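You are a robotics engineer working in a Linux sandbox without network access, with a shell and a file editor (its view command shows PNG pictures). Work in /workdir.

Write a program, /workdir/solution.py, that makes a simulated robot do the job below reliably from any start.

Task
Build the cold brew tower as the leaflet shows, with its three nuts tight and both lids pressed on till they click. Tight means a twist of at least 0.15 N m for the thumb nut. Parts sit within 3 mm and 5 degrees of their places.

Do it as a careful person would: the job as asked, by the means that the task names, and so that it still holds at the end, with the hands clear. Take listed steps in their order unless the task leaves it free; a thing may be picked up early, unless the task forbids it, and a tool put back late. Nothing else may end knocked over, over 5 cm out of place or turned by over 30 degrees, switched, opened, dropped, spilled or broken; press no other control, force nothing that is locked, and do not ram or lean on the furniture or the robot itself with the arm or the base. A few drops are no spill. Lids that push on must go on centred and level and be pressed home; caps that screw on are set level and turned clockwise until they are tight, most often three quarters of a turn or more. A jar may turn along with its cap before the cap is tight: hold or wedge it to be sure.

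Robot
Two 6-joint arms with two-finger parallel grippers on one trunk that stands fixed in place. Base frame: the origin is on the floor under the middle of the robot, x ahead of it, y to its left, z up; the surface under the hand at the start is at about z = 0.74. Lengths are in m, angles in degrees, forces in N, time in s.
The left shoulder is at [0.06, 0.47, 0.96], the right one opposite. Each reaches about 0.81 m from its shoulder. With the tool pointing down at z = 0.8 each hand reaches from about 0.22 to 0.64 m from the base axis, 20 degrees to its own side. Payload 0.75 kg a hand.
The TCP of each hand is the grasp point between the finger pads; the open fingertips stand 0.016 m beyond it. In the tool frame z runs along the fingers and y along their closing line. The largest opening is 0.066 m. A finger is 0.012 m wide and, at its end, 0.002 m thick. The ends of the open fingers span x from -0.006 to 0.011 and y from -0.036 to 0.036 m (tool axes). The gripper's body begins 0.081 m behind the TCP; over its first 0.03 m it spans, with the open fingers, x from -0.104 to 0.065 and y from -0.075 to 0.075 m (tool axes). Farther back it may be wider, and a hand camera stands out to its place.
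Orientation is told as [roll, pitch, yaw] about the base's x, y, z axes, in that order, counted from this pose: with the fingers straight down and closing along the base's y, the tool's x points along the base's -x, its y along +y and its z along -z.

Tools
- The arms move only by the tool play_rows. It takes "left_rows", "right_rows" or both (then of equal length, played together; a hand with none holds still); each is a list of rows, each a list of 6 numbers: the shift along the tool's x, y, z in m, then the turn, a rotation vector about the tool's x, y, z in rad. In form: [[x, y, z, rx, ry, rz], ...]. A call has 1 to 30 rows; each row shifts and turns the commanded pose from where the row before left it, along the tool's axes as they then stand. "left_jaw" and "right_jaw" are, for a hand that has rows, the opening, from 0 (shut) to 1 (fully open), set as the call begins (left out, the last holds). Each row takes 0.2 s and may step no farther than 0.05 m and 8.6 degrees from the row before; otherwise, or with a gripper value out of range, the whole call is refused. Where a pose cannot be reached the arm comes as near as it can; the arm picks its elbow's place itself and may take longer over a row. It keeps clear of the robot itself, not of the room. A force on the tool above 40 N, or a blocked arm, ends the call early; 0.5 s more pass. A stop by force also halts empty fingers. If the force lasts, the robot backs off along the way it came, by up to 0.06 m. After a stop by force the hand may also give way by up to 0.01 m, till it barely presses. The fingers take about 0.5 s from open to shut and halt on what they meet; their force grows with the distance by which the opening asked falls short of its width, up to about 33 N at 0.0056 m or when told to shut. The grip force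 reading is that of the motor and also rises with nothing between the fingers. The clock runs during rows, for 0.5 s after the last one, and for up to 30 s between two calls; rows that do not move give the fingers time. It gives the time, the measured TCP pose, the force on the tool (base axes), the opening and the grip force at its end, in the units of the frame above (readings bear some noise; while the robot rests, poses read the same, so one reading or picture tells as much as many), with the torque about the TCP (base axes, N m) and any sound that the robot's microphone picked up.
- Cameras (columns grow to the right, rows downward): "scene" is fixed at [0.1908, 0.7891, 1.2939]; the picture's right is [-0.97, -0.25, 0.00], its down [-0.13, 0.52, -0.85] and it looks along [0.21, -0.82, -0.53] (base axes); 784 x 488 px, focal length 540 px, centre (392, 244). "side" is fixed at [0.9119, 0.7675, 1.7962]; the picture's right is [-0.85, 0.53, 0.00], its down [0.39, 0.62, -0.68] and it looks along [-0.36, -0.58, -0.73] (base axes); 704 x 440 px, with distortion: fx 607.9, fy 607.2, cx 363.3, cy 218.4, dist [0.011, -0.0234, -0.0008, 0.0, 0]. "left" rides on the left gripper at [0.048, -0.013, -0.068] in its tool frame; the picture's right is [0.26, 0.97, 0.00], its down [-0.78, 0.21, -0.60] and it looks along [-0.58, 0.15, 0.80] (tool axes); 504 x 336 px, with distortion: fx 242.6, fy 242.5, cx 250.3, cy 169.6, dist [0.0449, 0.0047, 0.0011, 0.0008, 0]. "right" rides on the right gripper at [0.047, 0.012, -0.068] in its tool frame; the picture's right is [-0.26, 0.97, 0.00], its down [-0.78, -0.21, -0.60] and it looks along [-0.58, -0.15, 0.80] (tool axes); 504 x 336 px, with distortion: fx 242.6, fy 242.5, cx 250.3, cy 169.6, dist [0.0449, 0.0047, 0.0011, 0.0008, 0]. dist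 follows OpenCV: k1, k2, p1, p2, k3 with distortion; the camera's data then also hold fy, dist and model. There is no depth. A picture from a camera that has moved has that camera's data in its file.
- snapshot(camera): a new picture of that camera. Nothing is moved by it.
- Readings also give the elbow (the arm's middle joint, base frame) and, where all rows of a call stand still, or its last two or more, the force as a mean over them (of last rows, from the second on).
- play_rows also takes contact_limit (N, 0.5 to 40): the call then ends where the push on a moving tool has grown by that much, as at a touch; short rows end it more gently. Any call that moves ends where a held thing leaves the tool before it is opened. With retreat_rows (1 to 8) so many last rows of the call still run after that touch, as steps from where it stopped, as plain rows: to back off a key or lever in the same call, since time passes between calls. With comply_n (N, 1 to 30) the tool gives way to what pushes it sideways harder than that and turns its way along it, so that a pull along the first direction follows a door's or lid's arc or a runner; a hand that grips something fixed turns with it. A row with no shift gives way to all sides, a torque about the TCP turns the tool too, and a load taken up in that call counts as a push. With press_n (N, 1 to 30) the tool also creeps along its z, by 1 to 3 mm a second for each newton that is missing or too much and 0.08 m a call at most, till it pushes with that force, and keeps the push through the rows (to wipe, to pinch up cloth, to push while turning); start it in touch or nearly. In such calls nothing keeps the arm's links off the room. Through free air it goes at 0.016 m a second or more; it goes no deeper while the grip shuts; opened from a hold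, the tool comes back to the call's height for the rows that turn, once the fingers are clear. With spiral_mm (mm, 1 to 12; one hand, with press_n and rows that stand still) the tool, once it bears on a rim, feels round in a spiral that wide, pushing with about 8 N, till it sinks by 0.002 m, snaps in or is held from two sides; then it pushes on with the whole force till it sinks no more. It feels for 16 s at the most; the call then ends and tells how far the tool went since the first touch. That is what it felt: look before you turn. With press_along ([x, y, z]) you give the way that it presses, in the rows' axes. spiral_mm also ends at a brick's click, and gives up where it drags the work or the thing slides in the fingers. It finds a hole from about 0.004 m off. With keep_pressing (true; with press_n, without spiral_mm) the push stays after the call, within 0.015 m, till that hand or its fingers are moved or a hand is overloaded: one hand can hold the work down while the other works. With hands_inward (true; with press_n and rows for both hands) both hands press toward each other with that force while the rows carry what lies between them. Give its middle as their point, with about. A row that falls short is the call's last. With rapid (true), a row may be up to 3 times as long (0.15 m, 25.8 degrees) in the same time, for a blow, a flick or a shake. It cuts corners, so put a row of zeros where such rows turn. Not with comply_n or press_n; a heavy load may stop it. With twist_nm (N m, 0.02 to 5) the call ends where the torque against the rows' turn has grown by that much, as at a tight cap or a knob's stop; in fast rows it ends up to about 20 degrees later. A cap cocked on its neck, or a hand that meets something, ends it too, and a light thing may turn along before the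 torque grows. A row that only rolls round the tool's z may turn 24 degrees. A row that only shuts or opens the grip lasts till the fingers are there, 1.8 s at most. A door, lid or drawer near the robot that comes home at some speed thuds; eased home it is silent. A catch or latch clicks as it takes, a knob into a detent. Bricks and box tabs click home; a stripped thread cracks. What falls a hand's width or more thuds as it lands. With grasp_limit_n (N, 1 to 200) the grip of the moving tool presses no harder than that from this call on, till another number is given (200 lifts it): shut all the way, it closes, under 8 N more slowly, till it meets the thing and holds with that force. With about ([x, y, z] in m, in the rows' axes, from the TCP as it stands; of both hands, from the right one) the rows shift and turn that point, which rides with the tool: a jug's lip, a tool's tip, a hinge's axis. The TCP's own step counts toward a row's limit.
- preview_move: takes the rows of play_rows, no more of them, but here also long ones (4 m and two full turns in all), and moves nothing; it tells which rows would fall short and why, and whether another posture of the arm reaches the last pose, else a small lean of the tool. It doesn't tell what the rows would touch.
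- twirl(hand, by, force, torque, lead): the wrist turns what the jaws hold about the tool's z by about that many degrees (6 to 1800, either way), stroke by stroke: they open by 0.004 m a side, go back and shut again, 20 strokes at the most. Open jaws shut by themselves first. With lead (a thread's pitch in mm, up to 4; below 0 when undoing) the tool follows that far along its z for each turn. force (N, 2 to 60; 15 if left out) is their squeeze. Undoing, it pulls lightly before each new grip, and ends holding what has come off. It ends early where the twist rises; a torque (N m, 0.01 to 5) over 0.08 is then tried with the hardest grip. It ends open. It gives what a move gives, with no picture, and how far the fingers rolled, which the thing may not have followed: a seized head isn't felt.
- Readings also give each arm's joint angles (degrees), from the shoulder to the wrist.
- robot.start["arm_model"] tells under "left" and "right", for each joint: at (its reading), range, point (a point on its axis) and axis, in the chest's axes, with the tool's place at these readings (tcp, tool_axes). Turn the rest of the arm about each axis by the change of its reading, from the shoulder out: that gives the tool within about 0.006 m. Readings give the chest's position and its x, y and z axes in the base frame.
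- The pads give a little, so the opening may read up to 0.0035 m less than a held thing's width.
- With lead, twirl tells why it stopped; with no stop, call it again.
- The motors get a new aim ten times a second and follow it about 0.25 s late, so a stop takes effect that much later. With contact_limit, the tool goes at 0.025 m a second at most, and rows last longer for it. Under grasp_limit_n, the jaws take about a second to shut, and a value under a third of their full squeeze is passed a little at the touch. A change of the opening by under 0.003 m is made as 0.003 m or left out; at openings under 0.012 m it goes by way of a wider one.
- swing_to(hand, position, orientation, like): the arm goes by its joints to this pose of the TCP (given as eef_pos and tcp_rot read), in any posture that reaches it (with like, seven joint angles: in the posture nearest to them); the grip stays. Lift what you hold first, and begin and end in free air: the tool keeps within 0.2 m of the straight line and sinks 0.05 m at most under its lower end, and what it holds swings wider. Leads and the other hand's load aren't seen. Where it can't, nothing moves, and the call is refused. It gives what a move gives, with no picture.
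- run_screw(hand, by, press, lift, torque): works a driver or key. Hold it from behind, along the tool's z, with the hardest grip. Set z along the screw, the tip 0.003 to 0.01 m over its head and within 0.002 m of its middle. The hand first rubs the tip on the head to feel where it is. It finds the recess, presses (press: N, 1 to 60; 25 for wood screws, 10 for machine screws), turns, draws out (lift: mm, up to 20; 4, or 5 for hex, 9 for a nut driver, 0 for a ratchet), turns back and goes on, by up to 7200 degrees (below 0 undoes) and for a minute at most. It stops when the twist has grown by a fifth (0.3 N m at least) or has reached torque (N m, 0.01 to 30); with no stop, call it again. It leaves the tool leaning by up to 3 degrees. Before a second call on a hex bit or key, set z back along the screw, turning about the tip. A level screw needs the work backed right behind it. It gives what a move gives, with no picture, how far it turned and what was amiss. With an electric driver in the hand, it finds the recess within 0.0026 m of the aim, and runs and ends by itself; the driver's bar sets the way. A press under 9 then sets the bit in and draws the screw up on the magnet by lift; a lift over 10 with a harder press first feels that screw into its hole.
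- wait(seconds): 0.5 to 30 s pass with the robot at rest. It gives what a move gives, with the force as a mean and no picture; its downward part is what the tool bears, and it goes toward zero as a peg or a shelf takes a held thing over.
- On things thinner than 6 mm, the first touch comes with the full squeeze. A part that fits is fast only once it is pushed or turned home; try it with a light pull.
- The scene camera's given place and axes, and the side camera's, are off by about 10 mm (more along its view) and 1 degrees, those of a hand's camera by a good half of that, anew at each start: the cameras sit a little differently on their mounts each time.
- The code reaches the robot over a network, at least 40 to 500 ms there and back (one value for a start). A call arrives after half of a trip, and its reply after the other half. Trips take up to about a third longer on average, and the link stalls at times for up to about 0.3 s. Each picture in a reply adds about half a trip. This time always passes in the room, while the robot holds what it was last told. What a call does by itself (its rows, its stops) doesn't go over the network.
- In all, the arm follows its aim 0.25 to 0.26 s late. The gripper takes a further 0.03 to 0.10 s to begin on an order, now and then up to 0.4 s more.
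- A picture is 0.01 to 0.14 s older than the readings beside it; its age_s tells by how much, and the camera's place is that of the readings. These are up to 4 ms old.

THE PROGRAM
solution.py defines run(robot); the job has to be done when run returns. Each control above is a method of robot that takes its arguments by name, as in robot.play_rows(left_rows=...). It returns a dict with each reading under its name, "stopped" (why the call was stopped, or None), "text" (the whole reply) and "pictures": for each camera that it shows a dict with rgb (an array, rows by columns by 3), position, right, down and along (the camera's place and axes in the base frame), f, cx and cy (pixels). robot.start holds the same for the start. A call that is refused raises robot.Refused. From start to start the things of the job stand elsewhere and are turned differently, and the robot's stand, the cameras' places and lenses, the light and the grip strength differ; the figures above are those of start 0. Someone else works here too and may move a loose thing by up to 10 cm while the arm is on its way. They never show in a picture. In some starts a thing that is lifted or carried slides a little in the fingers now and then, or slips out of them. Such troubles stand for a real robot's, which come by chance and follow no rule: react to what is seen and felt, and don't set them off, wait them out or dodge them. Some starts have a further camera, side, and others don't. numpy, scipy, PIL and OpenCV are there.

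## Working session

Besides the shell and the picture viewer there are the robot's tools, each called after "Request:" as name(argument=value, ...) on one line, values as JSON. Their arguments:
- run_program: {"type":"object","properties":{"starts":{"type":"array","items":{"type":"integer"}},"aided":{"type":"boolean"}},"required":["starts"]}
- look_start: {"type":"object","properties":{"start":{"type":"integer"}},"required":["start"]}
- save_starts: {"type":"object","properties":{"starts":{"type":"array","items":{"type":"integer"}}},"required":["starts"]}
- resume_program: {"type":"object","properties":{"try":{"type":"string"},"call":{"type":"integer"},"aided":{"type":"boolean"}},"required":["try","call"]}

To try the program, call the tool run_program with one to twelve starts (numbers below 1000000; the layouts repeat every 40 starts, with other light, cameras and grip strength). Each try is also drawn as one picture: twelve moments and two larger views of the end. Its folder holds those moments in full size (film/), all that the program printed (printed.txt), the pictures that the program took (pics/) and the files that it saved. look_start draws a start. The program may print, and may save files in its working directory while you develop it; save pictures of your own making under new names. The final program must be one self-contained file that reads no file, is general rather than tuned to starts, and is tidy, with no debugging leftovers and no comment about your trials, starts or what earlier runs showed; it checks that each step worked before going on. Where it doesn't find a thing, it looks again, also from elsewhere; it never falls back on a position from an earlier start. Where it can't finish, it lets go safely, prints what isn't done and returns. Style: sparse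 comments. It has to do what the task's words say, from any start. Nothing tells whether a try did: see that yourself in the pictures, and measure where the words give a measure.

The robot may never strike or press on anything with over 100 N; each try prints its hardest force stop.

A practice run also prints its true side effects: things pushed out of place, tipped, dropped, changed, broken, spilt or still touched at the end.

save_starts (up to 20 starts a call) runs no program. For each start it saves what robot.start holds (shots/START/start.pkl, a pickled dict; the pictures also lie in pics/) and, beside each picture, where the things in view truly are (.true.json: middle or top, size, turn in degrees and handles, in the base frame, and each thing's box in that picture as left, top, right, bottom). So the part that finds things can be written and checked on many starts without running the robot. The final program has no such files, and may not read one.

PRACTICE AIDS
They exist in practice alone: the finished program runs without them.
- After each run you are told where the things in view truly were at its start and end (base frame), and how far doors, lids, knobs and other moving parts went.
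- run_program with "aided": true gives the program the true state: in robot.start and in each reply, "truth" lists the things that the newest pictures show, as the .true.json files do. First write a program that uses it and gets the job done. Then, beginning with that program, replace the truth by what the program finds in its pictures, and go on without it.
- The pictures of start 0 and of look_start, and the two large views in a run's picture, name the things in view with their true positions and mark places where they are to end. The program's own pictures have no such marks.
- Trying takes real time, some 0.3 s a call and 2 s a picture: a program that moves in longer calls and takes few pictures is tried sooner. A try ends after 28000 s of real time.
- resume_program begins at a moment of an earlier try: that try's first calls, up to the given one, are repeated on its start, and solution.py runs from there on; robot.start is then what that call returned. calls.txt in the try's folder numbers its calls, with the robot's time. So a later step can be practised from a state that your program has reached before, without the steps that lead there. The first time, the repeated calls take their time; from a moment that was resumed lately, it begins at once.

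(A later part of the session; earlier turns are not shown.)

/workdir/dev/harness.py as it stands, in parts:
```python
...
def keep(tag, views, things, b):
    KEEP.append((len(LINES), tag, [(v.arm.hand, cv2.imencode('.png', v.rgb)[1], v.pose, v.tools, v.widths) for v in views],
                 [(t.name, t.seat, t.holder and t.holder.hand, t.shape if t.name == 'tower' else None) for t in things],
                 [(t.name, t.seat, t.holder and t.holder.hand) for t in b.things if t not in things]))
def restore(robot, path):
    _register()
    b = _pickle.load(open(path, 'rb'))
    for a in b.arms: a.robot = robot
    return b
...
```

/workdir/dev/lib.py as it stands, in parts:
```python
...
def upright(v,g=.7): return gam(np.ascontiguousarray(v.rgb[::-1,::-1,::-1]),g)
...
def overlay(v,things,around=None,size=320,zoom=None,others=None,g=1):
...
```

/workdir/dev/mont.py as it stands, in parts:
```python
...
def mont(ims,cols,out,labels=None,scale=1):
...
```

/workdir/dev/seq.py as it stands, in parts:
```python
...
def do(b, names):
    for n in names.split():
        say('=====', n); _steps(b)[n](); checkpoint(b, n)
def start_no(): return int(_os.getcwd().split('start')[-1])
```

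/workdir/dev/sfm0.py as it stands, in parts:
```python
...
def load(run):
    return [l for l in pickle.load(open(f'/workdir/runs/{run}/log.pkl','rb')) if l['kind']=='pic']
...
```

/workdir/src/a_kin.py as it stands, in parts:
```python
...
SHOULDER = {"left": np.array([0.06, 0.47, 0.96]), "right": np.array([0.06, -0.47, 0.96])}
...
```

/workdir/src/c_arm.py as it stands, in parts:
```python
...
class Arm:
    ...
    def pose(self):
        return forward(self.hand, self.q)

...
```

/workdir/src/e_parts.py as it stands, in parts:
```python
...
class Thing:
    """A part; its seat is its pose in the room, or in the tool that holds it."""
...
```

```bash
cd /workdir; cat src/j_hands.py src/k_tower.py
```

```text
# ---------------------------------------------------------------- handling parts

STANDING = np.array([2.5 * MM, 2.5 * MM, 1.5 * MM, 0, 0, 3 * DEG])
IN_TOWER = np.array([MM, MM, MM, 0.5 * DEG, 0.5 * DEG, DEG])


def surface(thing):
    return carry(thing.pose, thing.shape.skin[::1 + len(thing.shape.skin) // 30])


class Hands(Bench):
    """Looking closely, taking parts up and setting them down."""

    def __init__(self, robot):
        super().__init__(robot)
        self.built = []

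    def viewpoints(self, arm, probes, count, slants, distances, through=()):
        """One or two postures from which the places of some points are best measured."""
        centre, space, pool = probes.mean(0), self.space(arm, other=bool(arm.partner.ahead)), []
        things = [thing for thing in self.things if thing not in through]
        for azimuth, slant, distance in itertools.product(range(0, 360, 15), slants, distances):
            q = joints(arm.hand, sighting(arm, centre, azimuth * DEG, slant * DEG, distance))
            if q is not None and comfort(q[None]) > 0.3 and space.clearance(q, False) > 0.022:
                view = arm.glimpse(q)
                ray = unit(centre - view.eye)
                pool.append((q, in_sight(view, probes, things).mean() ** 2 * (np.eye(3) - np.outer(ray, ray)) / distance**2))
        postures, gains = map(np.array, zip(*pool or [(arm.q, np.eye(3))]))
        picks = np.array(list(itertools.combinations_with_replacement(range(len(pool)), count)))
        doubt = np.trace(np.linalg.inv(gains[picks].sum(1) + np.eye(3)), axis1=1, axis2=2)
        effort = np.abs(postures[picks] - arm.q).max(2).mean(1) + np.ptp(postures[picks], axis=1).max(1)

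        @functools.cache
        def reachable(index):
            try:
                return bool(space.route(arm.q, postures[index], 0))
            except Trouble:
                return False

        for pick in picks[np.argsort(doubt * (1 + 0.1 * effort) * self.rng.uniform(1, 1.1, len(picks)))]:
            if all(map(reachable, pick)):
                return list(postures[pick])
        raise Trouble(f"the {arm.hand} camera can't get a view")

    def views_from(self, arm, postures):
        views = []
        for q in sorted(postures, key=lambda q: np.abs(q - arm.q).max()):
            if np.abs(q - arm.q).max() > 1.5 * DEG:
                self.travel(arm, q)
            views.append(arm.look())
        return views

    def search(self, thing):
        """Finds a part that isn't where it was: first near that place, then all over the table."""
        self.things.remove(thing)
        for reach, count in ((0.15, 6), (0.2, 8), (2.0, 18)):
            spots = self.spots[norm(self.spots[:, :2] - thing.place[:2]) < reach]
            self.unseen = [(*thing.place[:2], 0, 0.1 + thing.shape.radius, 0, TRAY + thing.shape.height)]
            views = self.survey(spots, count)
            self.unseen = []
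            found = find([thing.name], views, self.things, spots.min(0)[:2] - 0.03, spots.max(0)[:2] + 0.03)
            say('search', thing.name, reach, [t.place * 1000 for t in found])  #D
            if found:
                thing.seat = found[0].seat
                self.things.append(thing)
                return
        raise Trouble(f"the {thing.name} is nowhere to be seen")

    def inspect(self, arm, thing):
        """Close views of a loose part, which is searched for if it has moved."""
        for _ in range(3):
            self.park(arm.partner)
            slants = (45, 60) if thing.shape.glass or thing.name == "base" else (25, 40, 55)
            distances = 0.11 + thing.shape.height / 2 + thing.shape.radius + np.array([0.02, 0.06, 0.12, 0.2])
            views = self.views_from(arm, self.viewpoints(arm, surface(thing), 2, slants, distances, [thing]))
            was = thing.seat
            score = likeness(thing, views, self.things, STANDING)
            say('inspect', thing.name, round(score, 2), (thing.place - was[:3, 3]) * 1000, thing.place * 1000); keep('inspect', views, [thing], self)  #D
            if score > 0.6:
                return views
            thing.seat = was
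            self.search(thing)
            arm = self.nearest_arm(thing)
        raise Trouble(f"the {thing.name} can't be made out")

    def nearest_arm(self, thing):
        return min(self.arms, key=lambda arm: norm(thing.place - SHOULDER[arm.hand]))

    def rise_over(self, target):
        """How far above its target a part is clear of the tower."""
        return max(carry(part.pose, part.shape.height * UP)[2] for part in self.built) + 0.014 - target[2, 3]

    def plan(self, arm, thing, target, choices, rise):
        """The grip with which an arm best takes a part and brings it to a target: mark, grip and way down to the part."""
        best, shelf = (0.0, None, None), thing.name == "shelf"
        for grip in choices:
            here = self.space(arm, [thing], width=grip.opening, other=False)
            there = self.space(arm, [thing], width=min(grip.opening, grip.width + 7 * MM), other=False)
            for tilt, spin in itertools.product(grip.tilts, range(0, 120, 6 if shelf else 120)):
                seat = seat_in(arm, grip, tilt) @ frame(turn(2, spin * DEG))
                put = best_way(there, target, seat, rise, shelf)
                if put.mark > best[0]:
                    take = best_way(here, thing.pose, seat, 0.07, shelf)
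                    mark = min(put.mark, 0.8 * take.mark + 0.2 * put.mark, 1.25 * take.mark)
                    best = (mark, grip, take) if mark > best[0] else best
        return best

    def take(self, arm, thing, grip, way, views):
        """Grips a part, after a last look from just above it, and lifts it."""
        seat = inverse(way.tool) @ thing.pose
        rise = thing.shape.height - grip.height + 0.02
        self.park(arm.partner)
        arm.jaws(grip.opening)
        self.travel(arm, way.path[0])
        arm.line(shifted(way.tool, rise * UP))
        view, was = arm.look(), thing.seat
        share, count = fit(thing, [view], self.things, STANDING)
        thing.seat = was
        score = likeness(thing, [view, *views], self.things, 0.5 * STANDING)
        say('last look', round(share, 2), count, round(score, 2), (thing.place - was[:3, 3]) * 1000); keep('last', [view], [thing], self)  #D
        if share < (0.2 if thing.shape.glass else 0.35) or score < 0.5:
            arm.line(forward(arm.hand, way.path[0]))
            raise Trouble(f"the {thing.name} has moved")
        goal = thing.pose @ inverse(seat)
        arm.settle(shifted(goal, (rise - 0.009) * UP), 0.8 * MM, 3, PAD)
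        arm.line(goal, 0.04)
        arm.settle(goal, 1.2 * MM, 2, PAD)
        arm.jaws(0, grip.force)
        say('grip', round(arm.width * 1000, 1), (carry(arm.pose, PAD) - carry(goal, PAD)) * 1000)  #D
        if not -4.5 * MM < arm.width - grip.width < 2.5 * MM or arm.width < 0.6 * MM:
            arm.jaws(grip.opening)
            arm.line(forward(arm.hand, way.path[0]))
            raise Trouble(f"the {thing.name} wasn't caught")
        thing.seat = inverse(arm.pose) @ thing.pose
        thing.seat[1, 3] = seat[1, 3]
        thing.holder, arm.load, arm.grip = arm, thing, grip
        arm.line(shifted(arm.pose, 0.07 * UP), 0.06)
        self.regard(arm, [arm.look()])

    def regard(self, arm, views):
        """Measures how a part sits in the hand."""
        load, was = arm.load, arm.load.seat
        for scale in (1, 3):
            load.seat = was
            share, count = fit(load, views, self.things, scale * in_hand(load))
            d = inverse(was) @ load.seat; say('in hand', scale, round(share, 2), count, 'pad', (carry(inverse(d), carry(inverse(was), PAD)) - carry(inverse(was), PAD)) * -1000, 'foot', d[:3, 3] * 1000, np.degrees(to_rotvec(load.seat[:3, :3] @ was[:3, :3].T)), round(arm.width * 1000, 1))  #D
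            if share > (0.3 if load.shape.glass else 0.5):
                break
        keep('hand', views, [load], self)  #D

    def refit_tower(self, views):
        """Moves the base and all that is built on it onto the views."""
        base = self.built[0]
        solid = [part.shape.at(carry(inverse(base.seat), part.place)) for part in self.built[1:] if not part.shape.glass]
        whole = Thing("tower", frame(turn(2, bearing(base.seat[:, 0])), base.place), sum(solid, base.shape))
        loose = [thing for thing in self.things if thing not in self.built]
        share, count = fit(whole, views, loose, np.array([2 * MM, 2 * MM, MM, 0.2 * DEG, 0.2 * DEG, 1.5 * DEG]))
        move = whole.seat @ inverse(base.seat)
        say('tower', round(share, 2), count, (whole.place - base.place) * 1000, np.degrees(to_rotvec(move[:3, :3])))  #D
        if share < 0.4:
            keep('tower', views, [whole], self)  #D
            raise Trouble("the tower isn't where it was")
        for part in self.built:
            part.seat = move @ part.seat

    def gauge(self, arm, mate, postures):
        """Measures the held part and the tower in the same views, those of the other arm included."""
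        views = self.views_from(arm.partner, postures) + [arm.look()]
        self.regard(arm, views)
        self.refit_tower(views)
        if mate is not self.built[0]:
            was = mate.place  #D
            share, count = fit(mate, views, self.things, IN_TOWER)
            say('mate', round(share, 2), count, (mate.place - was) * 1000)  #D
        keep('gauge', views, [arm.load, mate], self)  #D

    def bring(self, arm, mate, place, entry):
        """Holds the load just over where it enters its mate; gives the postures from which the other arm watches."""
        load, target = arm.load, mate.pose @ frame(None, place)
        space = self.space(arm, width=min(arm.grip.opening, arm.width + 7 * MM), load=False, other=False)
        way = best_way(space, target, load.seat, self.rise_over(target), load.name == "shelf")
        say('bring', round(way.mark, 2), None if way.path is None else np.degrees(way.path[[0, -1]]).round().tolist())  #D
        if way.mark < 0.1:
            raise Trouble(f"no way to bring the {load.name} in")
        self.travel(arm, way.path[0])
        arm.ahead = list(forward(arm.hand, way.path))
        zone = carry(target, np.vstack([circle(min(load.shape.radius, 0.055), 8) + z * UP for z in (entry - 0.01, entry + 0.02)]))
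        hover = shifted(way.tool, (entry + 0.012) * UP)
        if way.mark < 0.9:
            self.refit_tower(self.views_from(arm.partner, self.viewpoints(arm.partner, zone, 2, (45, 60), (0.2, 0.26))))
            hover = shifted(aligned(way.tool, load, mate.pose @ frame(None, place)), (entry + 0.012) * UP)
        arm.line(hover)
        return self.viewpoints(arm.partner, zone, 2, (50, 65, 80), (0.15, 0.19, 0.24, 0.3), [load, mate])

    def insert(self, arm, mate, place, entry, postures):
        """Feels the held part into its mate, measuring afresh whenever it stands on the rim; gives the tool's goal."""
        load = arm.load
        for attempt in range(8):
            self.gauge(arm, mate, postures)
            goal = aligned(arm.pose, load, mate.pose @ frame(None, place))
            foot = load.seat[:3, 3]
            say('off', (carry(arm.pose, foot) - carry(goal, foot)) * 1000, round(np.degrees(apart(arm.pose, goal)[1]), 1))  #D
            arm.settle(shifted(goal, (entry + 0.005) * UP), 0.6 * MM, 6, foot)
            say('settled', (carry(arm.pose, foot) - carry(goal, foot)) * 1000)  #D
            depth = max(entry - 0.007, 0)
            arm.line(shifted(goal, depth * UP), 0.025)
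            say('probed', (carry(arm.pose, foot) - carry(goal, foot) - depth * UP) * 1000, arm.force)  #D
            if load.place[2] - carry(goal, foot)[2] < depth + 3 * MM:
                return goal
            arm.line(shifted(goal, (entry + 0.008) * UP), 0.04)
        raise Trouble(f"the {load.name} doesn't go in")

    def lower(self, arm, goal):
        """Lowers the load in stages; gives how far above the goal it came to rest."""
        foot = arm.load.seat[:3, 3]
        for height in spaced(arm.load.place[2] - carry(goal, foot)[2], -0.5 * MM, 0.04)[1:]:
            arm.line(shifted(goal, height * UP), 0.04)
            say('lower', round(height * 1000), (arm.load.place - carry(goal, foot) - height * UP) * 1000, arm.force)  #D
            if arm.load.place[2] - carry(goal, foot)[2] > height + 5 * MM:
                break
        return arm.load.place[2] - carry(goal, foot)[2]

    def let_go(self, arm, pose):
        load = arm.load
        arm.jaws(min(arm.grip.opening, arm.width + 9 * MM))
        load.holder, load.seat, arm.load = None, pose, None

    def withdraw(self, arm, height):
        """Straight up till the fingers are above a height."""
        arm.line(shifted(arm.pose, 0.012 * UP), 0.04)
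        arm.line(shifted(arm.pose, max(height + 0.028 - arm.pose[2, 3], 0.01) * UP))
        arm.ahead = []


# ---------------------------------------------------------------- the tower

ROD_TOP = 0.235
STIFFNESS = np.array([3.3, 3.3, 3.0, 1.95, 1.95, 1.0]) / DEG


class Builder(Hands):
    """The leaflet's steps."""

    def named(self, name):
        return [thing for thing in self.things if thing.name == name and thing not in self.built]

    def last_built(self, name):
        return [part for part in self.built if part.name == name][-1]

    def map_mat(self, views):
        """For points on the table: how far the bare mat reaches round them."""
        base = self.built[0]
        grid = np.dstack(np.meshgrid(np.arange(0.18, 0.7, 0.005), np.arange(-0.4, 0.35, 0.005), [base.place[2]]))
        points = grid.reshape(-1, 3)
        colours = np.ma.median(np.ma.masked_invalid(colours_at(points, views, self.things)), 0)
        distance = norm(points - base.place)
        mat = np.ma.median(colours[(distance > 0.08) & (distance < 0.1)], 0)
        unlike = norm(np.ma.filled((colours - mat) * [0.25, 1, 1], 0)) > 0.15
        unlike = ndimage.binary_opening(unlike.reshape(grid.shape[:2]) & (distance.reshape(grid.shape[:2]) > 0.08), np.ones((3, 3)))
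        self.mat = points, ndimage.distance_transform_edt(np.pad(~unlike, 1))[1:-1, 1:-1].ravel() * 0.005

    def free_spots(self, radius, without):
        """Points on the mat with that much room round them, and the rings of what stands about."""
        points, room = self.mat
        rings = [ring for thing in self.things if thing not in without and not thing.holder for ring in thing.rings()]
        rings = np.array(rings) * [1, 1, 0, 1, 0, 1] - [0, 0, 1, 0, 0, 0]
        points = points[room > radius]
        return points[gap_to_rings(points, rings) > radius], rings

    def stand(self):
        """Slides the base to where both arms reach over it, with a rod towards each shoulder."""
        base = self.built[0]
        for _ in range(5):
            self.inspect(self.nearest_arm(base), base)
            spots, rings = self.free_spots(0.088, self.built)
            spots = np.array([spot for spot in spots if gap_to_rings(np.linspace(base.place, spot, 12)[2:], rings).min() > 0.08]
                             + [base.place])
            spot = spots[np.argmin(np.abs(spots[:, :2] - [0.335, -0.02]).sum(1))]
            yaw = bearing(base.seat[:, 0])
            base.seat = frame(turn(2, wrap(yaw, 120 * DEG)), base.place)
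            say('stand', base.place * 1000, np.degrees(wrap(yaw, 120 * DEG)), 'to', spot * 1000)  #D
            if norm((spot - base.place)[:2]) < 0.012 and abs(wrap(yaw, 120 * DEG)) < 8 * DEG:
                return
            self.slide(frame(None, [*spot[:2], base.place[2]]))
        raise Trouble("the base doesn't go where it is wanted")

    def slide(self, target):
        """Draws the base along by a rod in each hand, or only some way with one hand if the other can't reach."""
        base, plans = self.built[0], {}
        start = base.seat
        poses = np.concatenate([[start], blend(start, target, 24)])
        grip = grips(0, 58, 6, 26, 200, range(45, 76, 10))[0]
        for arm, post in zip(self.arms, POSTS[1:]):
            spaces = []
            for base.seat in (start, target):
                spaces.append(self.space(arm, width=grip.opening, other=False))
            options = []
            for tilt, swing in itertools.product(grip.tilts, range(-60, 61, 10)):
                rods = frame(turn(2, bearing(start[:3, 3] - SHOULDER[arm.hand]) + swing * DEG), carry(poses, post[None])[:, 0])
                tools = rods @ inverse(seat_in(arm, grip, tilt))
                path = trace(arm.hand, tools)
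                if path is not None:
                    ends = (way_down(space, tool, 0.0).mark for space, tool in zip(spaces, tools[[0, -1]]))
                    options.append((min(comfort(path), *ends) - abs(swing) / 400, tools, path))
            if options and max(option[0] for option in options) > 0.3:
                plans[arm] = max(options, key=lambda option: option[0])[1:]
        base.seat = start
        say('slide', [a.hand for a in plans])  #D
        if not plans:
            raise Trouble("the base is out of reach")
        for arm, (tools, _) in plans.items():
            arm.jaws(grip.opening)
            self.travel(arm, joints(arm.hand, tools[0] @ frame(None, -0.04 * UP)))
            arm.line(tools[0], 0.05)
            arm.settle(tools[0], 1.2 * MM, 2)
            arm.jaws(0)
            say('rod', arm.width * 1000)  #D
        if all(arm.width > 2 * MM for arm in plans):
            first = next(iter(plans))
            first.send(*(arm.orders(path[1:]) for arm, (_, path) in plans.items()))
            base.seat = target
        for arm in plans:
            arm.jaws(grip.opening)
        for arm in plans:
            arm.line(arm.pose @ frame(None, -0.05 * UP), 0.05)
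        if len(plans) < 2:
            self.search(base)

    def fetch(self, name, target, choices=None):
        """Takes a loose part up so that it can be brought to a target; gives the arm that holds it."""
        thing = min(self.named(name), key=lambda thing: norm(thing.place - target[:3, 3]))
        views = self.inspect(self.nearest_arm(thing), thing)
        plans = [(*self.plan(arm, thing, target, choices or GRIPS[name], self.rise_over(target)), arm) for arm in self.arms]
        mark, grip, way, arm = max(plans, key=lambda plan: plan[0])
        say('plan', name, [round(p[0], 2) for p in plans], grip and (grip.aside, round(np.degrees(np.arccos(-way.tool[2, 2]))), np.degrees(way.path[-1]).round()))  #D
        if mark < 0.2:
            raise Trouble(f"no grip for the {name}")
        self.take(arm, thing, grip, way, views)
        return arm

    def check(self, part, mate, place, views):
        """How far a part that was set down lies from its place."""
        self.refit_tower(views)
        share, count = fit(part, views, self.things, 2 * IN_TOWER)
        off = inverse(mate.pose @ frame(None, place)) @ part.pose
        say('CHECK', part.name, round(share, 2), count, off[:3, 3] * 1000, np.degrees(off[:2, 2])); keep('check', views, [part, mate], self)  #D
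        return off

    def add(self, name, mate, place, entry):
        """Sets a part into its mate: place is in the mate's frame, entry how far above that they first meet."""
        place = np.array(place, float)
        arm = self.fetch(name, mate.pose @ frame(None, place))
        part = arm.load
        postures = self.bring(arm, mate, place, entry)
        goal = self.insert(arm, mate, place, entry, postures)
        self.lower(arm, goal)
        self.let_go(arm, goal @ part.seat)
        self.withdraw(arm, max(part.place[2] + part.shape.height, self.built[0].place[2] + ROD_TOP))
        self.park(arm)
        self.check(part, mate, place, self.views_from(arm.partner, postures))
        self.built.append(part)

    def lay_coaster(self):
        """The open hand doesn't pass between the rods, so the coaster is set on the plate and pushed into its recess."""
        base, recess = self.built[0], np.array([0, 0, 16.3 * MM])
        pushes = []
        for arm, tilt in itertools.product(self.arms, np.radians([45, 52])):
            seat = seat_in(arm, Grip(0, 14 * MM, 0, 0, 0, 0), tilt, np.array([-2, 0, 16]) * MM) @ frame(None, [0.028, 0, 0])
            space = self.space(arm, width=0.016, other=False)
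            for gap in np.radians([60, 180, 300]):
                end = base.pose @ frame(turn(2, gap + np.pi), recess) @ inverse(seat)
                start = way_down(space, shifted(end, 0.06 * base.pose[:3, :3] @ heading(gap)), 0.07)
                pushes.append((min(way_down(space, end, 0).mark, start.mark) + 0.3 * (arm is self.nearest_arm(self.named("coaster")[0])), arm, gap, seat))
        _, pusher, gap, seat = max(pushes, key=lambda push: push[0])
        place = 0.048 * heading(gap) + 0.02 * UP
        arm = self.fetch("coaster", base.pose @ frame(None, place))
        coaster = arm.load
        postures = self.bring(arm, base, place, 0)
        goal = self.insert(arm, base, place, 0, postures)
        self.let_go(arm, goal @ coaster.seat)
        self.withdraw(arm, base.place[2] + 0.08)
        pusher.jaws(0.016)
        end = base.pose @ frame(turn(2, gap + np.pi), recess) @ inverse(seat)
        start = way_down(self.space(pusher, other=False), shifted(end, 0.06 * base.pose[:3, :3] @ heading(gap)), 0.05)
        self.travel(pusher, start.path[0])
        pusher.line(start.tool)
        pusher.settle(start.tool, 0.8 * MM, 3)
        pusher.line(end, 0.025)
        say('pushed', (pusher.pose - end)[:3, 3] * 1000)  #D
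        pusher.line(start.tool)
        pusher.line(forward(pusher.hand, start.path[0]))
        self.park(pusher)
        coaster.seat = base.pose @ frame(None, recess)
        self.check(coaster, base, recess, self.views_from(arm.partner, postures))
        self.built.append(coaster)

    def press(self, lid, mate, place, arm):
        """Presses a lid home with the fingertips, giving each joint the lead that makes the force point straight down."""
        top = lid.pose @ frame(None, lid.shape.height * UP)
        space = self.space(arm, [lid], width=0.022, other=False)
        ways = [best_way(space, top, seat_in(arm, Grip(0, 0, 0, 0, 0, 0), tilt * DEG, np.array([8.5, 0, 16]) * MM), self.rise_over(top))
                for tilt in (9, 11, 13, 20, 30, 45, 60)]
        way = max(ways, key=lambda way: min(way.mark, 0.5) + way.tool[2, 2] * -0.5 + 0.01 * way.mark)
        say('press', [round(w.mark, 2) for w in ways], np.degrees(np.arccos(-way.tool[2, 2])))  #D
        arm.jaws(0.022)
        self.travel(arm, way.path[0])
        arm.line(shifted(way.tool, 0.006 * UP))
        arm.settle(shifted(way.tool, 0.004 * UP), 0.8 * MM, 4)
        arm.heard = ""
        tip = np.array([8.5, 0, 16]) * MM + arm.fingers
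        home = (mate.pose @ frame(None, place))[2, 3] - lid.place[2]
        for force in range(0, 41, 4):
            pose = shifted(way.tool, max(home, -force * MM) * UP)
            q = joints(arm.hand, pose, arm.q)
            lead = jacobian(arm.hand, q, carry(pose, tip))[:3].T @ (-force * UP) / STIFFNESS
            arm.send(np.array([q - arm.offset - lag(arm.hand, q)[0] + lead]))
            say('force', force, (carry(arm.pose, tip) - carry(way.tool, tip)) * 1000, np.degrees(arm.q - q), arm.force, arm.heard)  #D
            if "click" in arm.heard:
                break
        arm.line(shifted(way.tool, 0.01 * UP), 0.03)
        self.withdraw(arm, max(lid.place[2] + lid.shape.height, self.built[0].place[2] + ROD_TOP))
```

```bash
cd /workdir/dev; for f in harness.py mk.sh lib.py ed.py seq.py prep.py fake0.py fake1.py x5.py; do echo "### $f"; cat $f; done; ls *.pkl; ls ../runs | tail -30
```

```text
### harness.py


# ================================================================ DEV HARNESS (not in the final program)
import sys as _sys, types as _types, pickle as _pickle, time as _time, traceback as _tb, os as _os
np.set_printoptions(precision=2, suppress=True, linewidth=200)
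_mod = _sys.modules.setdefault('sol', _types.ModuleType('sol'))
def _register():
    for _k, _v in list(globals().items()):
        if isinstance(_v, type) and _v.__module__ in (globals().get('__name__'), 'builtins', 'sol') and _k[0] != '_' and _v.__name__ == _k:
            try: _v.__module__ = 'sol'; setattr(_mod, _k, _v)
            except TypeError: pass
class Rec:
    def __init__(s, robot):
        s.r = robot; s.start = robot.start; s.Refused = getattr(robot, 'Refused', Exception); s.n = 0; s.log = []; s.t = robot.start.get('time', 0); s.truth = robot.start.get('truth')
    def __getattr__(s, name):
        if name.startswith('__'): raise AttributeError(name)
        f = getattr(s.r, name)
        def call(**kw):
            s.n += 1
            try: o = f(**kw)
            except Exception as e:
                say('REFUSED', name, repr(e)[:300]); raise
            s.t = o.get('time', s.t)
            if 'truth' in o: s.truth = o['truth']
            s.log.append((s.n, name, kw, {k: v for k, v in o.items() if k not in ('pictures', 'text')}))
            odd = {k: v for k, v in o.items() if v is not None and name != 'snapshot' and k not in ('text', 'time', 'pictures', 'truth', 'taken', 'taken ', 'chest position', 'chest axes') and not k.startswith(('left_', 'right_')) and 'joints allow' not in k}
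            if odd: say('ODD', name, odd)
            return o
        return call
    def __reduce__(s): return (type(None), ())
REC = None; LINES = []; KEEP = []
def say(*a):
    LINES.append(f"[{REC.n if REC else 0} {REC.t if REC else 0:.0f}] " + ' '.join(str(x) for x in a))
    if not REC: print(LINES[-1])
def save(name, obj):
    _register(); _pickle.dump(obj, open(name + '.pkl', 'wb'))
def harnessed(fn):
    def run(robot):
        global REC
        REC = Rec(robot); t = _time.time()
        try: fn(REC)
        except BaseException: say(_tb.format_exc()); print(_tb.format_exc()[-900:])
        finally:
            say('real', round(_time.time() - t), 'cpu', round(_time.process_time()))
            open('say.txt', 'w').write('\n'.join(LINES) + '\n'); save('calls', REC.log); save('keep', KEEP); print(LINES[-1])
    return run
def keep(tag, views, things, b):
    KEEP.append((len(LINES), tag, [(v.arm.hand, cv2.imencode('.png', v.rgb)[1], v.pose, v.tools, v.widths) for v in views],
                 [(t.name, t.seat, t.holder and t.holder.hand, t.shape if t.name == 'tower' else None) for t in things],
                 [(t.name, t.seat, t.holder and t.holder.hand) for t in b.things if t not in things]))
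def restore(robot, path):
    _register()
    b = _pickle.load(open(path, 'rb'))
    for a in b.arms: a.robot = robot
    return b
def checkpoint(b, name):
    say('CHECKPOINT', name); save('cp_' + name, b)
    open('say.txt', 'w').write('\n'.join(LINES) + '\n')
### mk.sh
#!/bin/sh
cd /workdir; (cat src/*.py dev/harness.py; for f in "$@"; do cat dev/$f; done) > solution.py; python3 -m py_compile solution.py
### lib.py
import glob,sys,types,pickle,json,time
_m=sys.modules.setdefault('sol',types.ModuleType('sol'))
for _f in sorted(glob.glob('/workdir/src/*.py'))+['/workdir/dev/harness.py']: exec(compile(open(_f).read(),_f,'exec'),_m.__dict__)
globals().update({k:v for k,v in _m.__dict__.items() if not k.startswith('__')})
sol=_m;_m._register()
sys.path.insert(0,'/workdir/dev')
from mont import mont,gam
def rundir(n): return glob.glob(f'/workdir/runs/{int(n):03d}_*')[0]
def ld(n,name): return pickle.load(open(f'{rundir(n)}/{name}.pkl','rb'))
def upright(v,g=.7): return gam(np.ascontiguousarray(v.rgb[::-1,::-1,::-1]),g)
def ld(n,name,s=None): return pickle.load(open(glob.glob(f'/workdir/runs/{int(n):03d}_start{"*" if s is None else s}')[0]+f'/{name}.pkl','rb'))
def overlay(v,things,around=None,size=320,zoom=None,others=None,g=1):
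    c=around if around is not None else things[0];T=c.seen_in(v);px=v.project(carry(T,c.shape.skin));px=np.clip(px,0,[503,335]);lo,hi=px.min(0),px.max(0)
    S=max(hi-lo)*1.15+10 if zoom is None else zoom;k=size/S;o=(lo+hi)/2-S/2
    im=cv2.warpAffine(np.clip(v.tones,0,255).astype(np.uint8)[...,::-1],np.array([[k,0,-o[0]*k],[0,k,-o[1]*k]]),(size,size),flags=cv2.INTER_CUBIC)
    for t,col in zip(things,itertools.cycle([(0,255,0),(255,0,255),(0,255,255)])):
        P,_=outline(t,v,others or things)
        for p in (v.project(carry(t.seen_in(v),P))-o)*k: cv2.circle(im,(int(p[0]*8),int(p[1]*8)),6,col,-1,cv2.LINE_AA,3)
    return np.ascontiguousarray(im[::-1,::-1])
### ed.py
def sub(p,*pairs):
    p='/workdir/src/'+p;s=open(p).read()
    for a,b in pairs:
        assert s.count(a)==1,(s.count(a),a)
        s=s.replace(a,b)
    open(p,'w').write(s)
def between(p,a,b,new):
    p='/workdir/src/'+p;s=open(p).read();i=s.index(a);j=s.index(b,i) if b else len(s)
    open(p,'w').write(s[:i]+new+s[j:])
### seq.py
def _steps(b):
    base = b.built[0]; L = b.last_built
    def lid(name, mate, z):
        b.add(name, L(mate), [0, 0, z], 0.01)
        checkpoint(b, 'lid_' + mate); b.press(L(name), L(mate), [0, 0, z], b.right)
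        probes = surface(L(name)); b.park(b.right)
        b.check(L(name), L(mate), [0, 0, z], b.views_from(b.left, b.viewpoints(b.left, probes, 2, (65, 80), (.15, .2, .25), [L(name)])))
    S = {'stand': b.stand, 'coaster': b.lay_coaster, 'beaker': lambda: b.add('beaker', L('coaster'), [0, 0, .01], .003),
         'brown': lambda: lid('brown lid', 'beaker', .05),
         'shelf0': lambda: b.add('shelf', base, [0, 0, .115], .12), 'shelf1': lambda: b.add('shelf', base, [0, 0, .218], .017),
         'cup': lambda: b.add('cup', L('shelf'), [0, 0, -.013], .021), 'filter': lambda: b.add('filter', L('cup'), [0, 0, .023], .041),
         'tank': lambda: b.add('tank', L('shelf'), [0, 0, -.008], .016), 'pale': lambda: lid('pale lid', 'tank', .062),
         'needle': lambda: b.add('needle', L('pale lid'), [0, 0, -.055], .071)}
    for k in range(3):
        S[f'low{k}'] = lambda k=k: b.add('sleeve', base, POSTS[k] + .02 * UP, .215)
        S[f'high{k}'] = lambda k=k: b.add('sleeve', base, POSTS[k] + .123 * UP, .112)
    return S
def do(b, names):
    for n in names.split():
        say('=====', n); _steps(b)[n](); checkpoint(b, n)
def start_no(): return int(_os.getcwd().split('start')[-1])
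### prep.py
from lib import *
for s in (1,3,5,7,11,14,17,20,26,31):
    b,cal,views,truth=ld(14,'survey',s);F=pickle.load(open(f'/tmp/found{s}.pkl','rb'))[1]
    b.__class__=Builder;b.unseen=[];b.things=F;b.built=[t for t in F if t.name=='base']
    for a in b.arms:
        own=[v for v in cal if v.arm is a];a.white,a.fingers,a.ahead=white_of(own),finger_offset(own),[]
    spots = np.array([[x, y, 0.77] for x in np.arange(0.25, 0.77, 0.04) for y in np.arange(-0.7, 0.58, 0.04)])
    b.spots = spots[((spots - b.leaflet[0]) @ b.leaflet[1] < -0.02) | (abs(spots[:, 1] - b.leaflet[0][1]) > 0.2)]
    b.map_mat(views)
    S,_=b.free_spots(.088,b.built);k=np.argmin(np.maximum(S[:,0],.33)+np.abs(S[:,1]+.02))
    print(s,b.built[0].place,S[k],S.min(0),S.max(0),open(f'/workdir/runs/014_start{s}/calls.txt').read().split('\n')[-2])
    pickle.dump(b,open(f'/workdir/dev/b{s}.pkl','wb'))
### fake0.py
from lib import *
import os
os.chdir('/tmp')
class Fake:
    Refused=Exception
    def __init__(s,n):
        s.start=pickle.load(open(f'/workdir/shots/{n}/start.pkl','rb'));s.t=0
        s.q={h:np.radians(np.delete(s.start[h+'_joint angles'],2))*SENSE[h] for h in SHOULDER};s.w={h:.066 for h in SHOULDER}
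    def reply(s):
        o={'stopped':None,'time':s.t}
        for h,q in s.q.items():
            q=q+lag(h,q)[0];T=forward(h,q)
            o.update({h+'_joint angles':np.insert(np.degrees(q)*SENSE[h],2,0),h+'_eef_pos':T[:3,3],h+'_tcp_rot':Rotation.from_matrix(T[:3,:3]@DOWN.T).as_euler('xyz',degrees=True),h+'_grip_width':s.w[h],h+'_wrist_force':[0,0,0]})
        return o
    def swing_to(s,hand,position,orientation,like):
        s.q[hand]=joints(hand,from_reading(position,orientation),np.radians(np.delete(like,2))*SENSE[hand]);s.t+=2;return s.reply()
    def play_rows(s,**kw):
        for h in SHOULDER:
            rows=kw.get(h+'_rows')
            if rows is None: continue
            assert 1<=len(rows)<=30
            T=forward(h,s.q[h])
            for r in np.array(rows):
                assert norm(r[:3])<=.05 and norm(r[3:])<=8.6*DEG
                T=twisted(T,r);s.q[h]=joints(h,T,s.q[h]);assert s.q[h] is not None
            s.t+=.2*len(rows)+.6
        return s.reply()
    def snapshot(s,camera): return {'pictures':s.start['pictures']}
if __name__=='__main__':
    sol.calibrate=lambda a,v,l:l;sol.save=lambda *a:0
    exec(open('/workdir/dev/'+sys.argv[1]).read(),sol.__dict__);sol.SETTLE=False
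    sol.run(Fake(int(sys.argv[2])))
### fake1.py
from fake0 import *
class Fake1(Fake):
    def play_rows(s,**kw):
        for h in SHOULDER:
            if h+'_jaw' in kw: s.w[h]=kw[h+'_jaw']*.066 or s.next
        return super().play_rows(**kw)
def fake(s):
    f=Fake1(s);f.next=.006;R=sol.REC=sol.Rec(f);b=sol.restore(R,f'/workdir/dev/b{s}.pkl')
    for a in b.arms: f.q[a.hand]=a.reading-lag(a.hand,a.reading)[0]
    f.snapshot=lambda camera:{'pictures':{camera:dict(f.start['pictures'][camera],position=[9,9,9])}}
    sol.fit=lambda *a,**k:(.8,200);sol.likeness=lambda *a,**k:1.;sol.keep=lambda *a:0;sol.save=lambda *a:0
    l0=sol.lag;sol.lag=lambda h,q:(l0(h,q)[0],0*l0(h,q)[1])
    t0=sol.Hands.take
    def take(self,arm,thing,grip,*a): f.next=grip.width;return t0(self,arm,thing,grip,*a)
    sol.Hands.take=take
    def say(*a):
        if a[0] in SHOW: print(f'[{R.n} {f.t:.0f} {time.process_time():.0f}]',*a,flush=True)
    sol.say=say
    return b
SHOW=('plan','bring','slide','stand','press')
if __name__=='__main__':
    exec(open('/workdir/dev/seq.py').read(),sol.__dict__)
    b=fake(int(sys.argv[1]));sol.do(b,sys.argv[2])
### x5.py
@harnessed
def run(robot):
    b = Bench(robot); b.wake()
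    cal = []; c0 = calibrate
    def spy(arms, views, leaflet): cal[:] = views; return c0(arms, views, leaflet)
    globals()['calibrate'] = spy
    b.calibrate()
    say(b.leaflet, np.degrees(np.std([v.play for v in cal], 0)) * 100)
    spots = np.array([[x, y, 0.77] for x in np.arange(0.25, 0.77, 0.04) for y in np.arange(-0.7, 0.58, 0.04)])
    spots = spots[((spots - b.leaflet[0]) @ b.leaflet[1] < -0.02) | (abs(spots[:, 1] - b.leaflet[0][1]) > 0.2)]
    t = _time.time(); views = b.survey(spots, 18); say('survey', _time.time() - t)
    save('survey', (b, cal, views, robot.truth))
b1.pkl
b11.pkl
b14.pkl
b17.pkl
b20.pkl
b26.pkl
b3.pkl
b31.pkl
b5.pkl
b7.pkl
c1.pkl
sfm2_005_start0.pkl
sfm3_005_start0.pkl
sfm4_005_start0.pkl
sfm_005_start0.pkl
003_start0
004_start0
005_start0
006_start0
007_start0
008_start14
008_start20
008_start23
008_start8
009_start23
010_start23
011_start23
011_start8
012_start23
013_start8
014_start1
014_start11
014_start14
014_start17
014_start20
014_start26
014_start3
014_start31
014_start5
014_start7
015_start7
```

View /workdir/start0/pics/000_side.png

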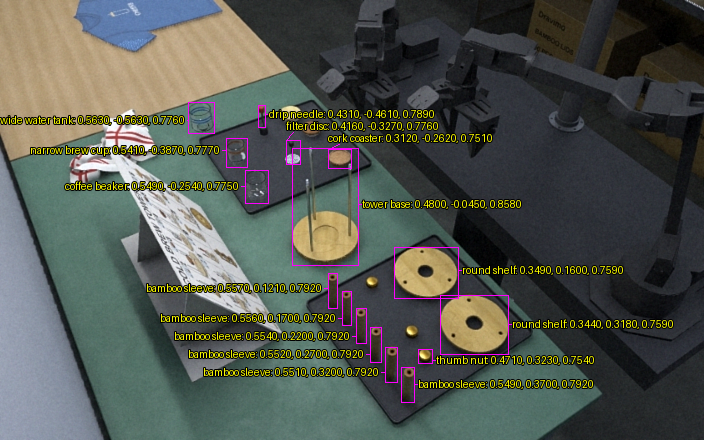

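```bash
cd /workdir; cat dev/mont.py; cat runs/015_start7/say.txt | head; ls runs/015_start7 runs/015_start7/film; tail -3 runs/014_start7/calls.txt
```

```text
import pickle,sys,cv2,numpy as np
def mont(ims,cols,out,labels=None,scale=1):
    T=[]
    for i,im in enumerate(ims):
        im=cv2.resize(im,None,fx=scale,fy=scale,interpolation=cv2.INTER_CUBIC) if scale!=1 else im.copy()
        if labels: cv2.putText(im,str(labels[i]),(4,16),0,.55,(0,255,255),1,cv2.LINE_AA)
        T.append(im)
    H=max(t.shape[0] for t in T);W=max(t.shape[1] for t in T)
    T=[cv2.copyMakeBorder(t,0,H-t.shape[0]+2,0,W-t.shape[1]+2,0) for t in T]
    while len(T)%cols: T.append(T[0]*0)
    cv2.imwrite(out,np.vstack([np.hstack(T[i:i+cols]) for i in range(0,len(T),cols)]))
def gam(im,g=.6): return (255*(im/255.)**g).astype(np.uint8)
if __name__=='__main__':
    run,idx,cols,scale=sys.argv[1],eval(sys.argv[2]),int(sys.argv[3]),float(sys.argv[4])
    g=float(sys.argv[5]) if len(sys.argv)>5 else 1
    P=[l for l in pickle.load(open(f'/workdir/runs/{run}/log.pkl','rb')) if l['kind']=='pic']
    mont([gam(P[i]['pic']['rgb'][::-1,::-1,::-1] if P[i]['cam'] in('left','right') else P[i]['pic']['rgb'][:,:,::-1],g) for i in idx],cols,'/workdir/pics/m.png',[f"{i} {P[i]['tag']}" for i in idx],scale)
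[13 195] skip -115 85
[15 198] skip -90 45
[20 206] real 21 cpu 1
runs/015_start7:
calls.pkl
calls.txt
film
film.png
hand.pkl
keep.pkl
pics
printed.txt
say.txt
solution.py

runs/015_start7/film:
00_0s.png
01_19s.png
02_32s.png
03_50s.png
04_63s.png
05_81s.png
06_93s.png
07_116s.png
08_134s.png
09_159s.png
10_178s.png
11_207s.png
92 165.5 s snapshot
93 168.5 s play_rows
94 168.8 s snapshot
```

```bash
cd /workdir/dev; cat > y1.py <<'E'
@harnessed
def run(robot):
    b = restore(robot, f'/workdir/dev/b{start_no()}.pkl')
    do(b, "stand coaster beaker brown")
E
./mk.sh seq.py y1.py
cat > kv.py <<'E'
# kv.py RUN [start] idx...   : shows KEEP entries with overlays
from lib import *
class KV(View):
    def __init__(s, b, hand, png, pose, tools, widths):
        arm = dict(zip(SHOULDER, b.arms))[hand]; p = arm.lens
        s.arm, s.rgb = arm, cv2.imdecode(png, 1)
        s.focal = np.array([p["f"], p.get("fy", p["f"])]); s.centre = np.array([p["cx"], p["cy"]]); s.bend = np.asarray(p.get("dist", np.zeros(5)), float)
        s.pose, s.eye, s.tools, s.widths = pose, pose[:3, 3], tools, widths
def rd(n, s=None): return glob.glob(f'/workdir/runs/{int(n):03d}_start{"*" if s is None else s}')[0]
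def anyb(d):
    c = sorted(glob.glob(d + '/cp_*.pkl')) + glob.glob(d + '/last.pkl') + [f'/workdir/dev/b{d.split("start")[-1]}.pkl']
    return pickle.load(open(c[0], 'rb'))
def entry(b, e):
    line, tag, vs, ts, os_ = e; arms = dict(zip(SHOULDER, b.arms))
    def mk(name, seat, holder, shape=None):
        t = Thing(name, seat, shape); t.holder = holder and arms[holder]; return t
    return [KV(b, *v) for v in vs], [mk(*t) for t in ts], [mk(*t) for t in os_]
if __name__ == '__main__':
    a = sys.argv[1].split(':'); d = rd(*a); b = anyb(d); K = pickle.load(open(d + '/keep.pkl', 'rb'))
    if len(sys.argv) == 2:
        print(' | '.join(f'{i} {e[1]} {e[3][0][0]} L{e[0]}' for i, e in enumerate(K))); sys.exit()
    opts = dict(x.split('=') for x in sys.argv[2:] if '=' in x); ims = []; labs = []
    for x in sys.argv[2:]:
        if '=' in x: continue
        i, *j = x.split('.'); V, T, O = entry(b, K[int(i)])
        for k, v in enumerate(V):
            if j and str(k) not in j[0]: continue
            ims.append(upright(v) if 'full' in opts else overlay(v, [] if 'bare' in opts else T, T[0], size=int(opts.get('size', 300)), zoom=float(opts['zoom']) if 'zoom' in opts else None, others=T + O))
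            labs.append(f'{i}.{k} {K[int(i)][1]} {v.arm.hand[0]}')
    mont(ims, int(opts.get('cols', min(len(ims), 2 if 'full' in opts else 4))), '/workdir/pics/m.png', labs)
E
```

```text
(no output)
```

Request:
resume_program(try="014_start7", call=94)

```text
start 7: the program ran to its end; ended at 622 s after 209 calls; force stops 1, the hardest at 42 N; side effects: tower pot lid is still touched; picture: runs/016_start7/film.png
truly, at the start (base frame, m): tower base middle [0.497, -0.025, 0.858], turned -125.0 degrees; bamboo sleeve middle [0.609, 0.401, 0.792], turned 90.0 degrees; bamboo sleeve middle [0.609, 0.351, 0.792], turned 90.0 degrees; bamboo sleeve middle [0.609, 0.301, 0.792], turned 90.0 degrees; bamboo sleeve middle [0.609, 0.251, 0.792], turned 90.0 degrees; bamboo sleeve middle [0.609, 0.201, 0.792], turned 90.0 degrees; bamboo sleeve middle [0.609, 0.151, 0.792], turned 90.0 degrees; round shelf middle [0.402, 0.355, 0.759], turned -90.0 degrees; round shelf middle [0.402, 0.197, 0.759], turned -90.0 degrees; cork coaster middle [0.411, -0.394, 0.751], turned -3.0 degrees; coffee beaker middle [0.721, -0.377, 0.77], turned 87.0 degrees; narrow brew cup middle [0.576, -0.347, 0.777], turned -151.0 degrees; filter disc middle [0.49, -0.279, 0.776], turned -154.0 degrees; wide water tank middle [0.614, -0.439, 0.781], turned -92.0 degrees; drip needle middle [0.49, -0.409, 0.789], turned 90.0 degrees; thumb nut middle [0.529, 0.356, 0.754], turned 90.0 degrees
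truly, at the end (base frame, m): tower base middle [0.367, -0.02, 0.858], turned -92.0 degrees; bamboo sleeve middle [0.609, 0.401, 0.792], turned 90.0 degrees; bamboo sleeve middle [0.609, 0.351, 0.792], turned 90.0 degrees; bamboo sleeve middle [0.609, 0.301, 0.792], turned 90.0 degrees; bamboo sleeve middle [0.609, 0.251, 0.792], turned 90.0 degrees; bamboo sleeve middle [0.609, 0.201, 0.792], turned 90.0 degrees; bamboo sleeve middle [0.609, 0.151, 0.792], turned 90.0 degrees; round shelf middle [0.402, 0.355, 0.759], turned -90.0 degrees; round shelf middle [0.402, 0.197, 0.759], turned -90.0 degrees; cork coaster middle [0.367, -0.019, 0.762], turned 26.0 degrees; coffee beaker middle [0.368, -0.019, 0.795], turned -110.0 degrees; narrow brew cup middle [0.576, -0.347, 0.777], turned -151.0 degrees; filter disc middle [0.49, -0.279, 0.776], turned -154.0 degrees; wide water tank middle [0.614, -0.439, 0.781], turned -92.0 degrees; drip needle middle [0.49, -0.409, 0.789], turned 90.0 degrees; thumb nut middle [0.529, 0.356, 0.754], turned 90.0 degrees
mbda: lid('brown lid', 'beaker', .05),
                     ~~~^^^^^^^^^^^^^^^^^^^^^^^^^^^^
  File "solution.py", line 1783, in lid
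    checkpoint(b, 'lid_' + mate); b.press(L(name), L(mate), [0, 0, z], b.right)
                                  ~~~~~~~^^^^^^^^^^^^^^^^^^^^^^^^^^^^^^^^^^^^^^
  File "solution.py", line 1715, in press
    arm.send(np.array([q - arm.offset - lag(arm.hand, q)[0] + lead]))
    ~~~~~~~~^^^^^^^^^^^^^^^^^^^^^^^^^^^^^^^^^^^^^^^^^^^^^^^^^^^^^^^^^
  File "solution.py", line 440, in send
    self.take(self.robot.play_rows(**chunks, **options), len(rows) > 1)
    ~~~~~~~~~^^^^^^^^^^^^^^^^^^^^^^^^^^^^^^^^^^^^^^^^^^^^^^^^^^^^^^^^^^
  File "solution.py", line 400, in take
    raise Halted(str(amiss))
sol.Halted: stopped in row 2 (right hand): the force on the tool passed its limit at 42 N (the readings are from after the stop); the commanded pose is now the measured one

[209 622] real 387 cpu 29
```

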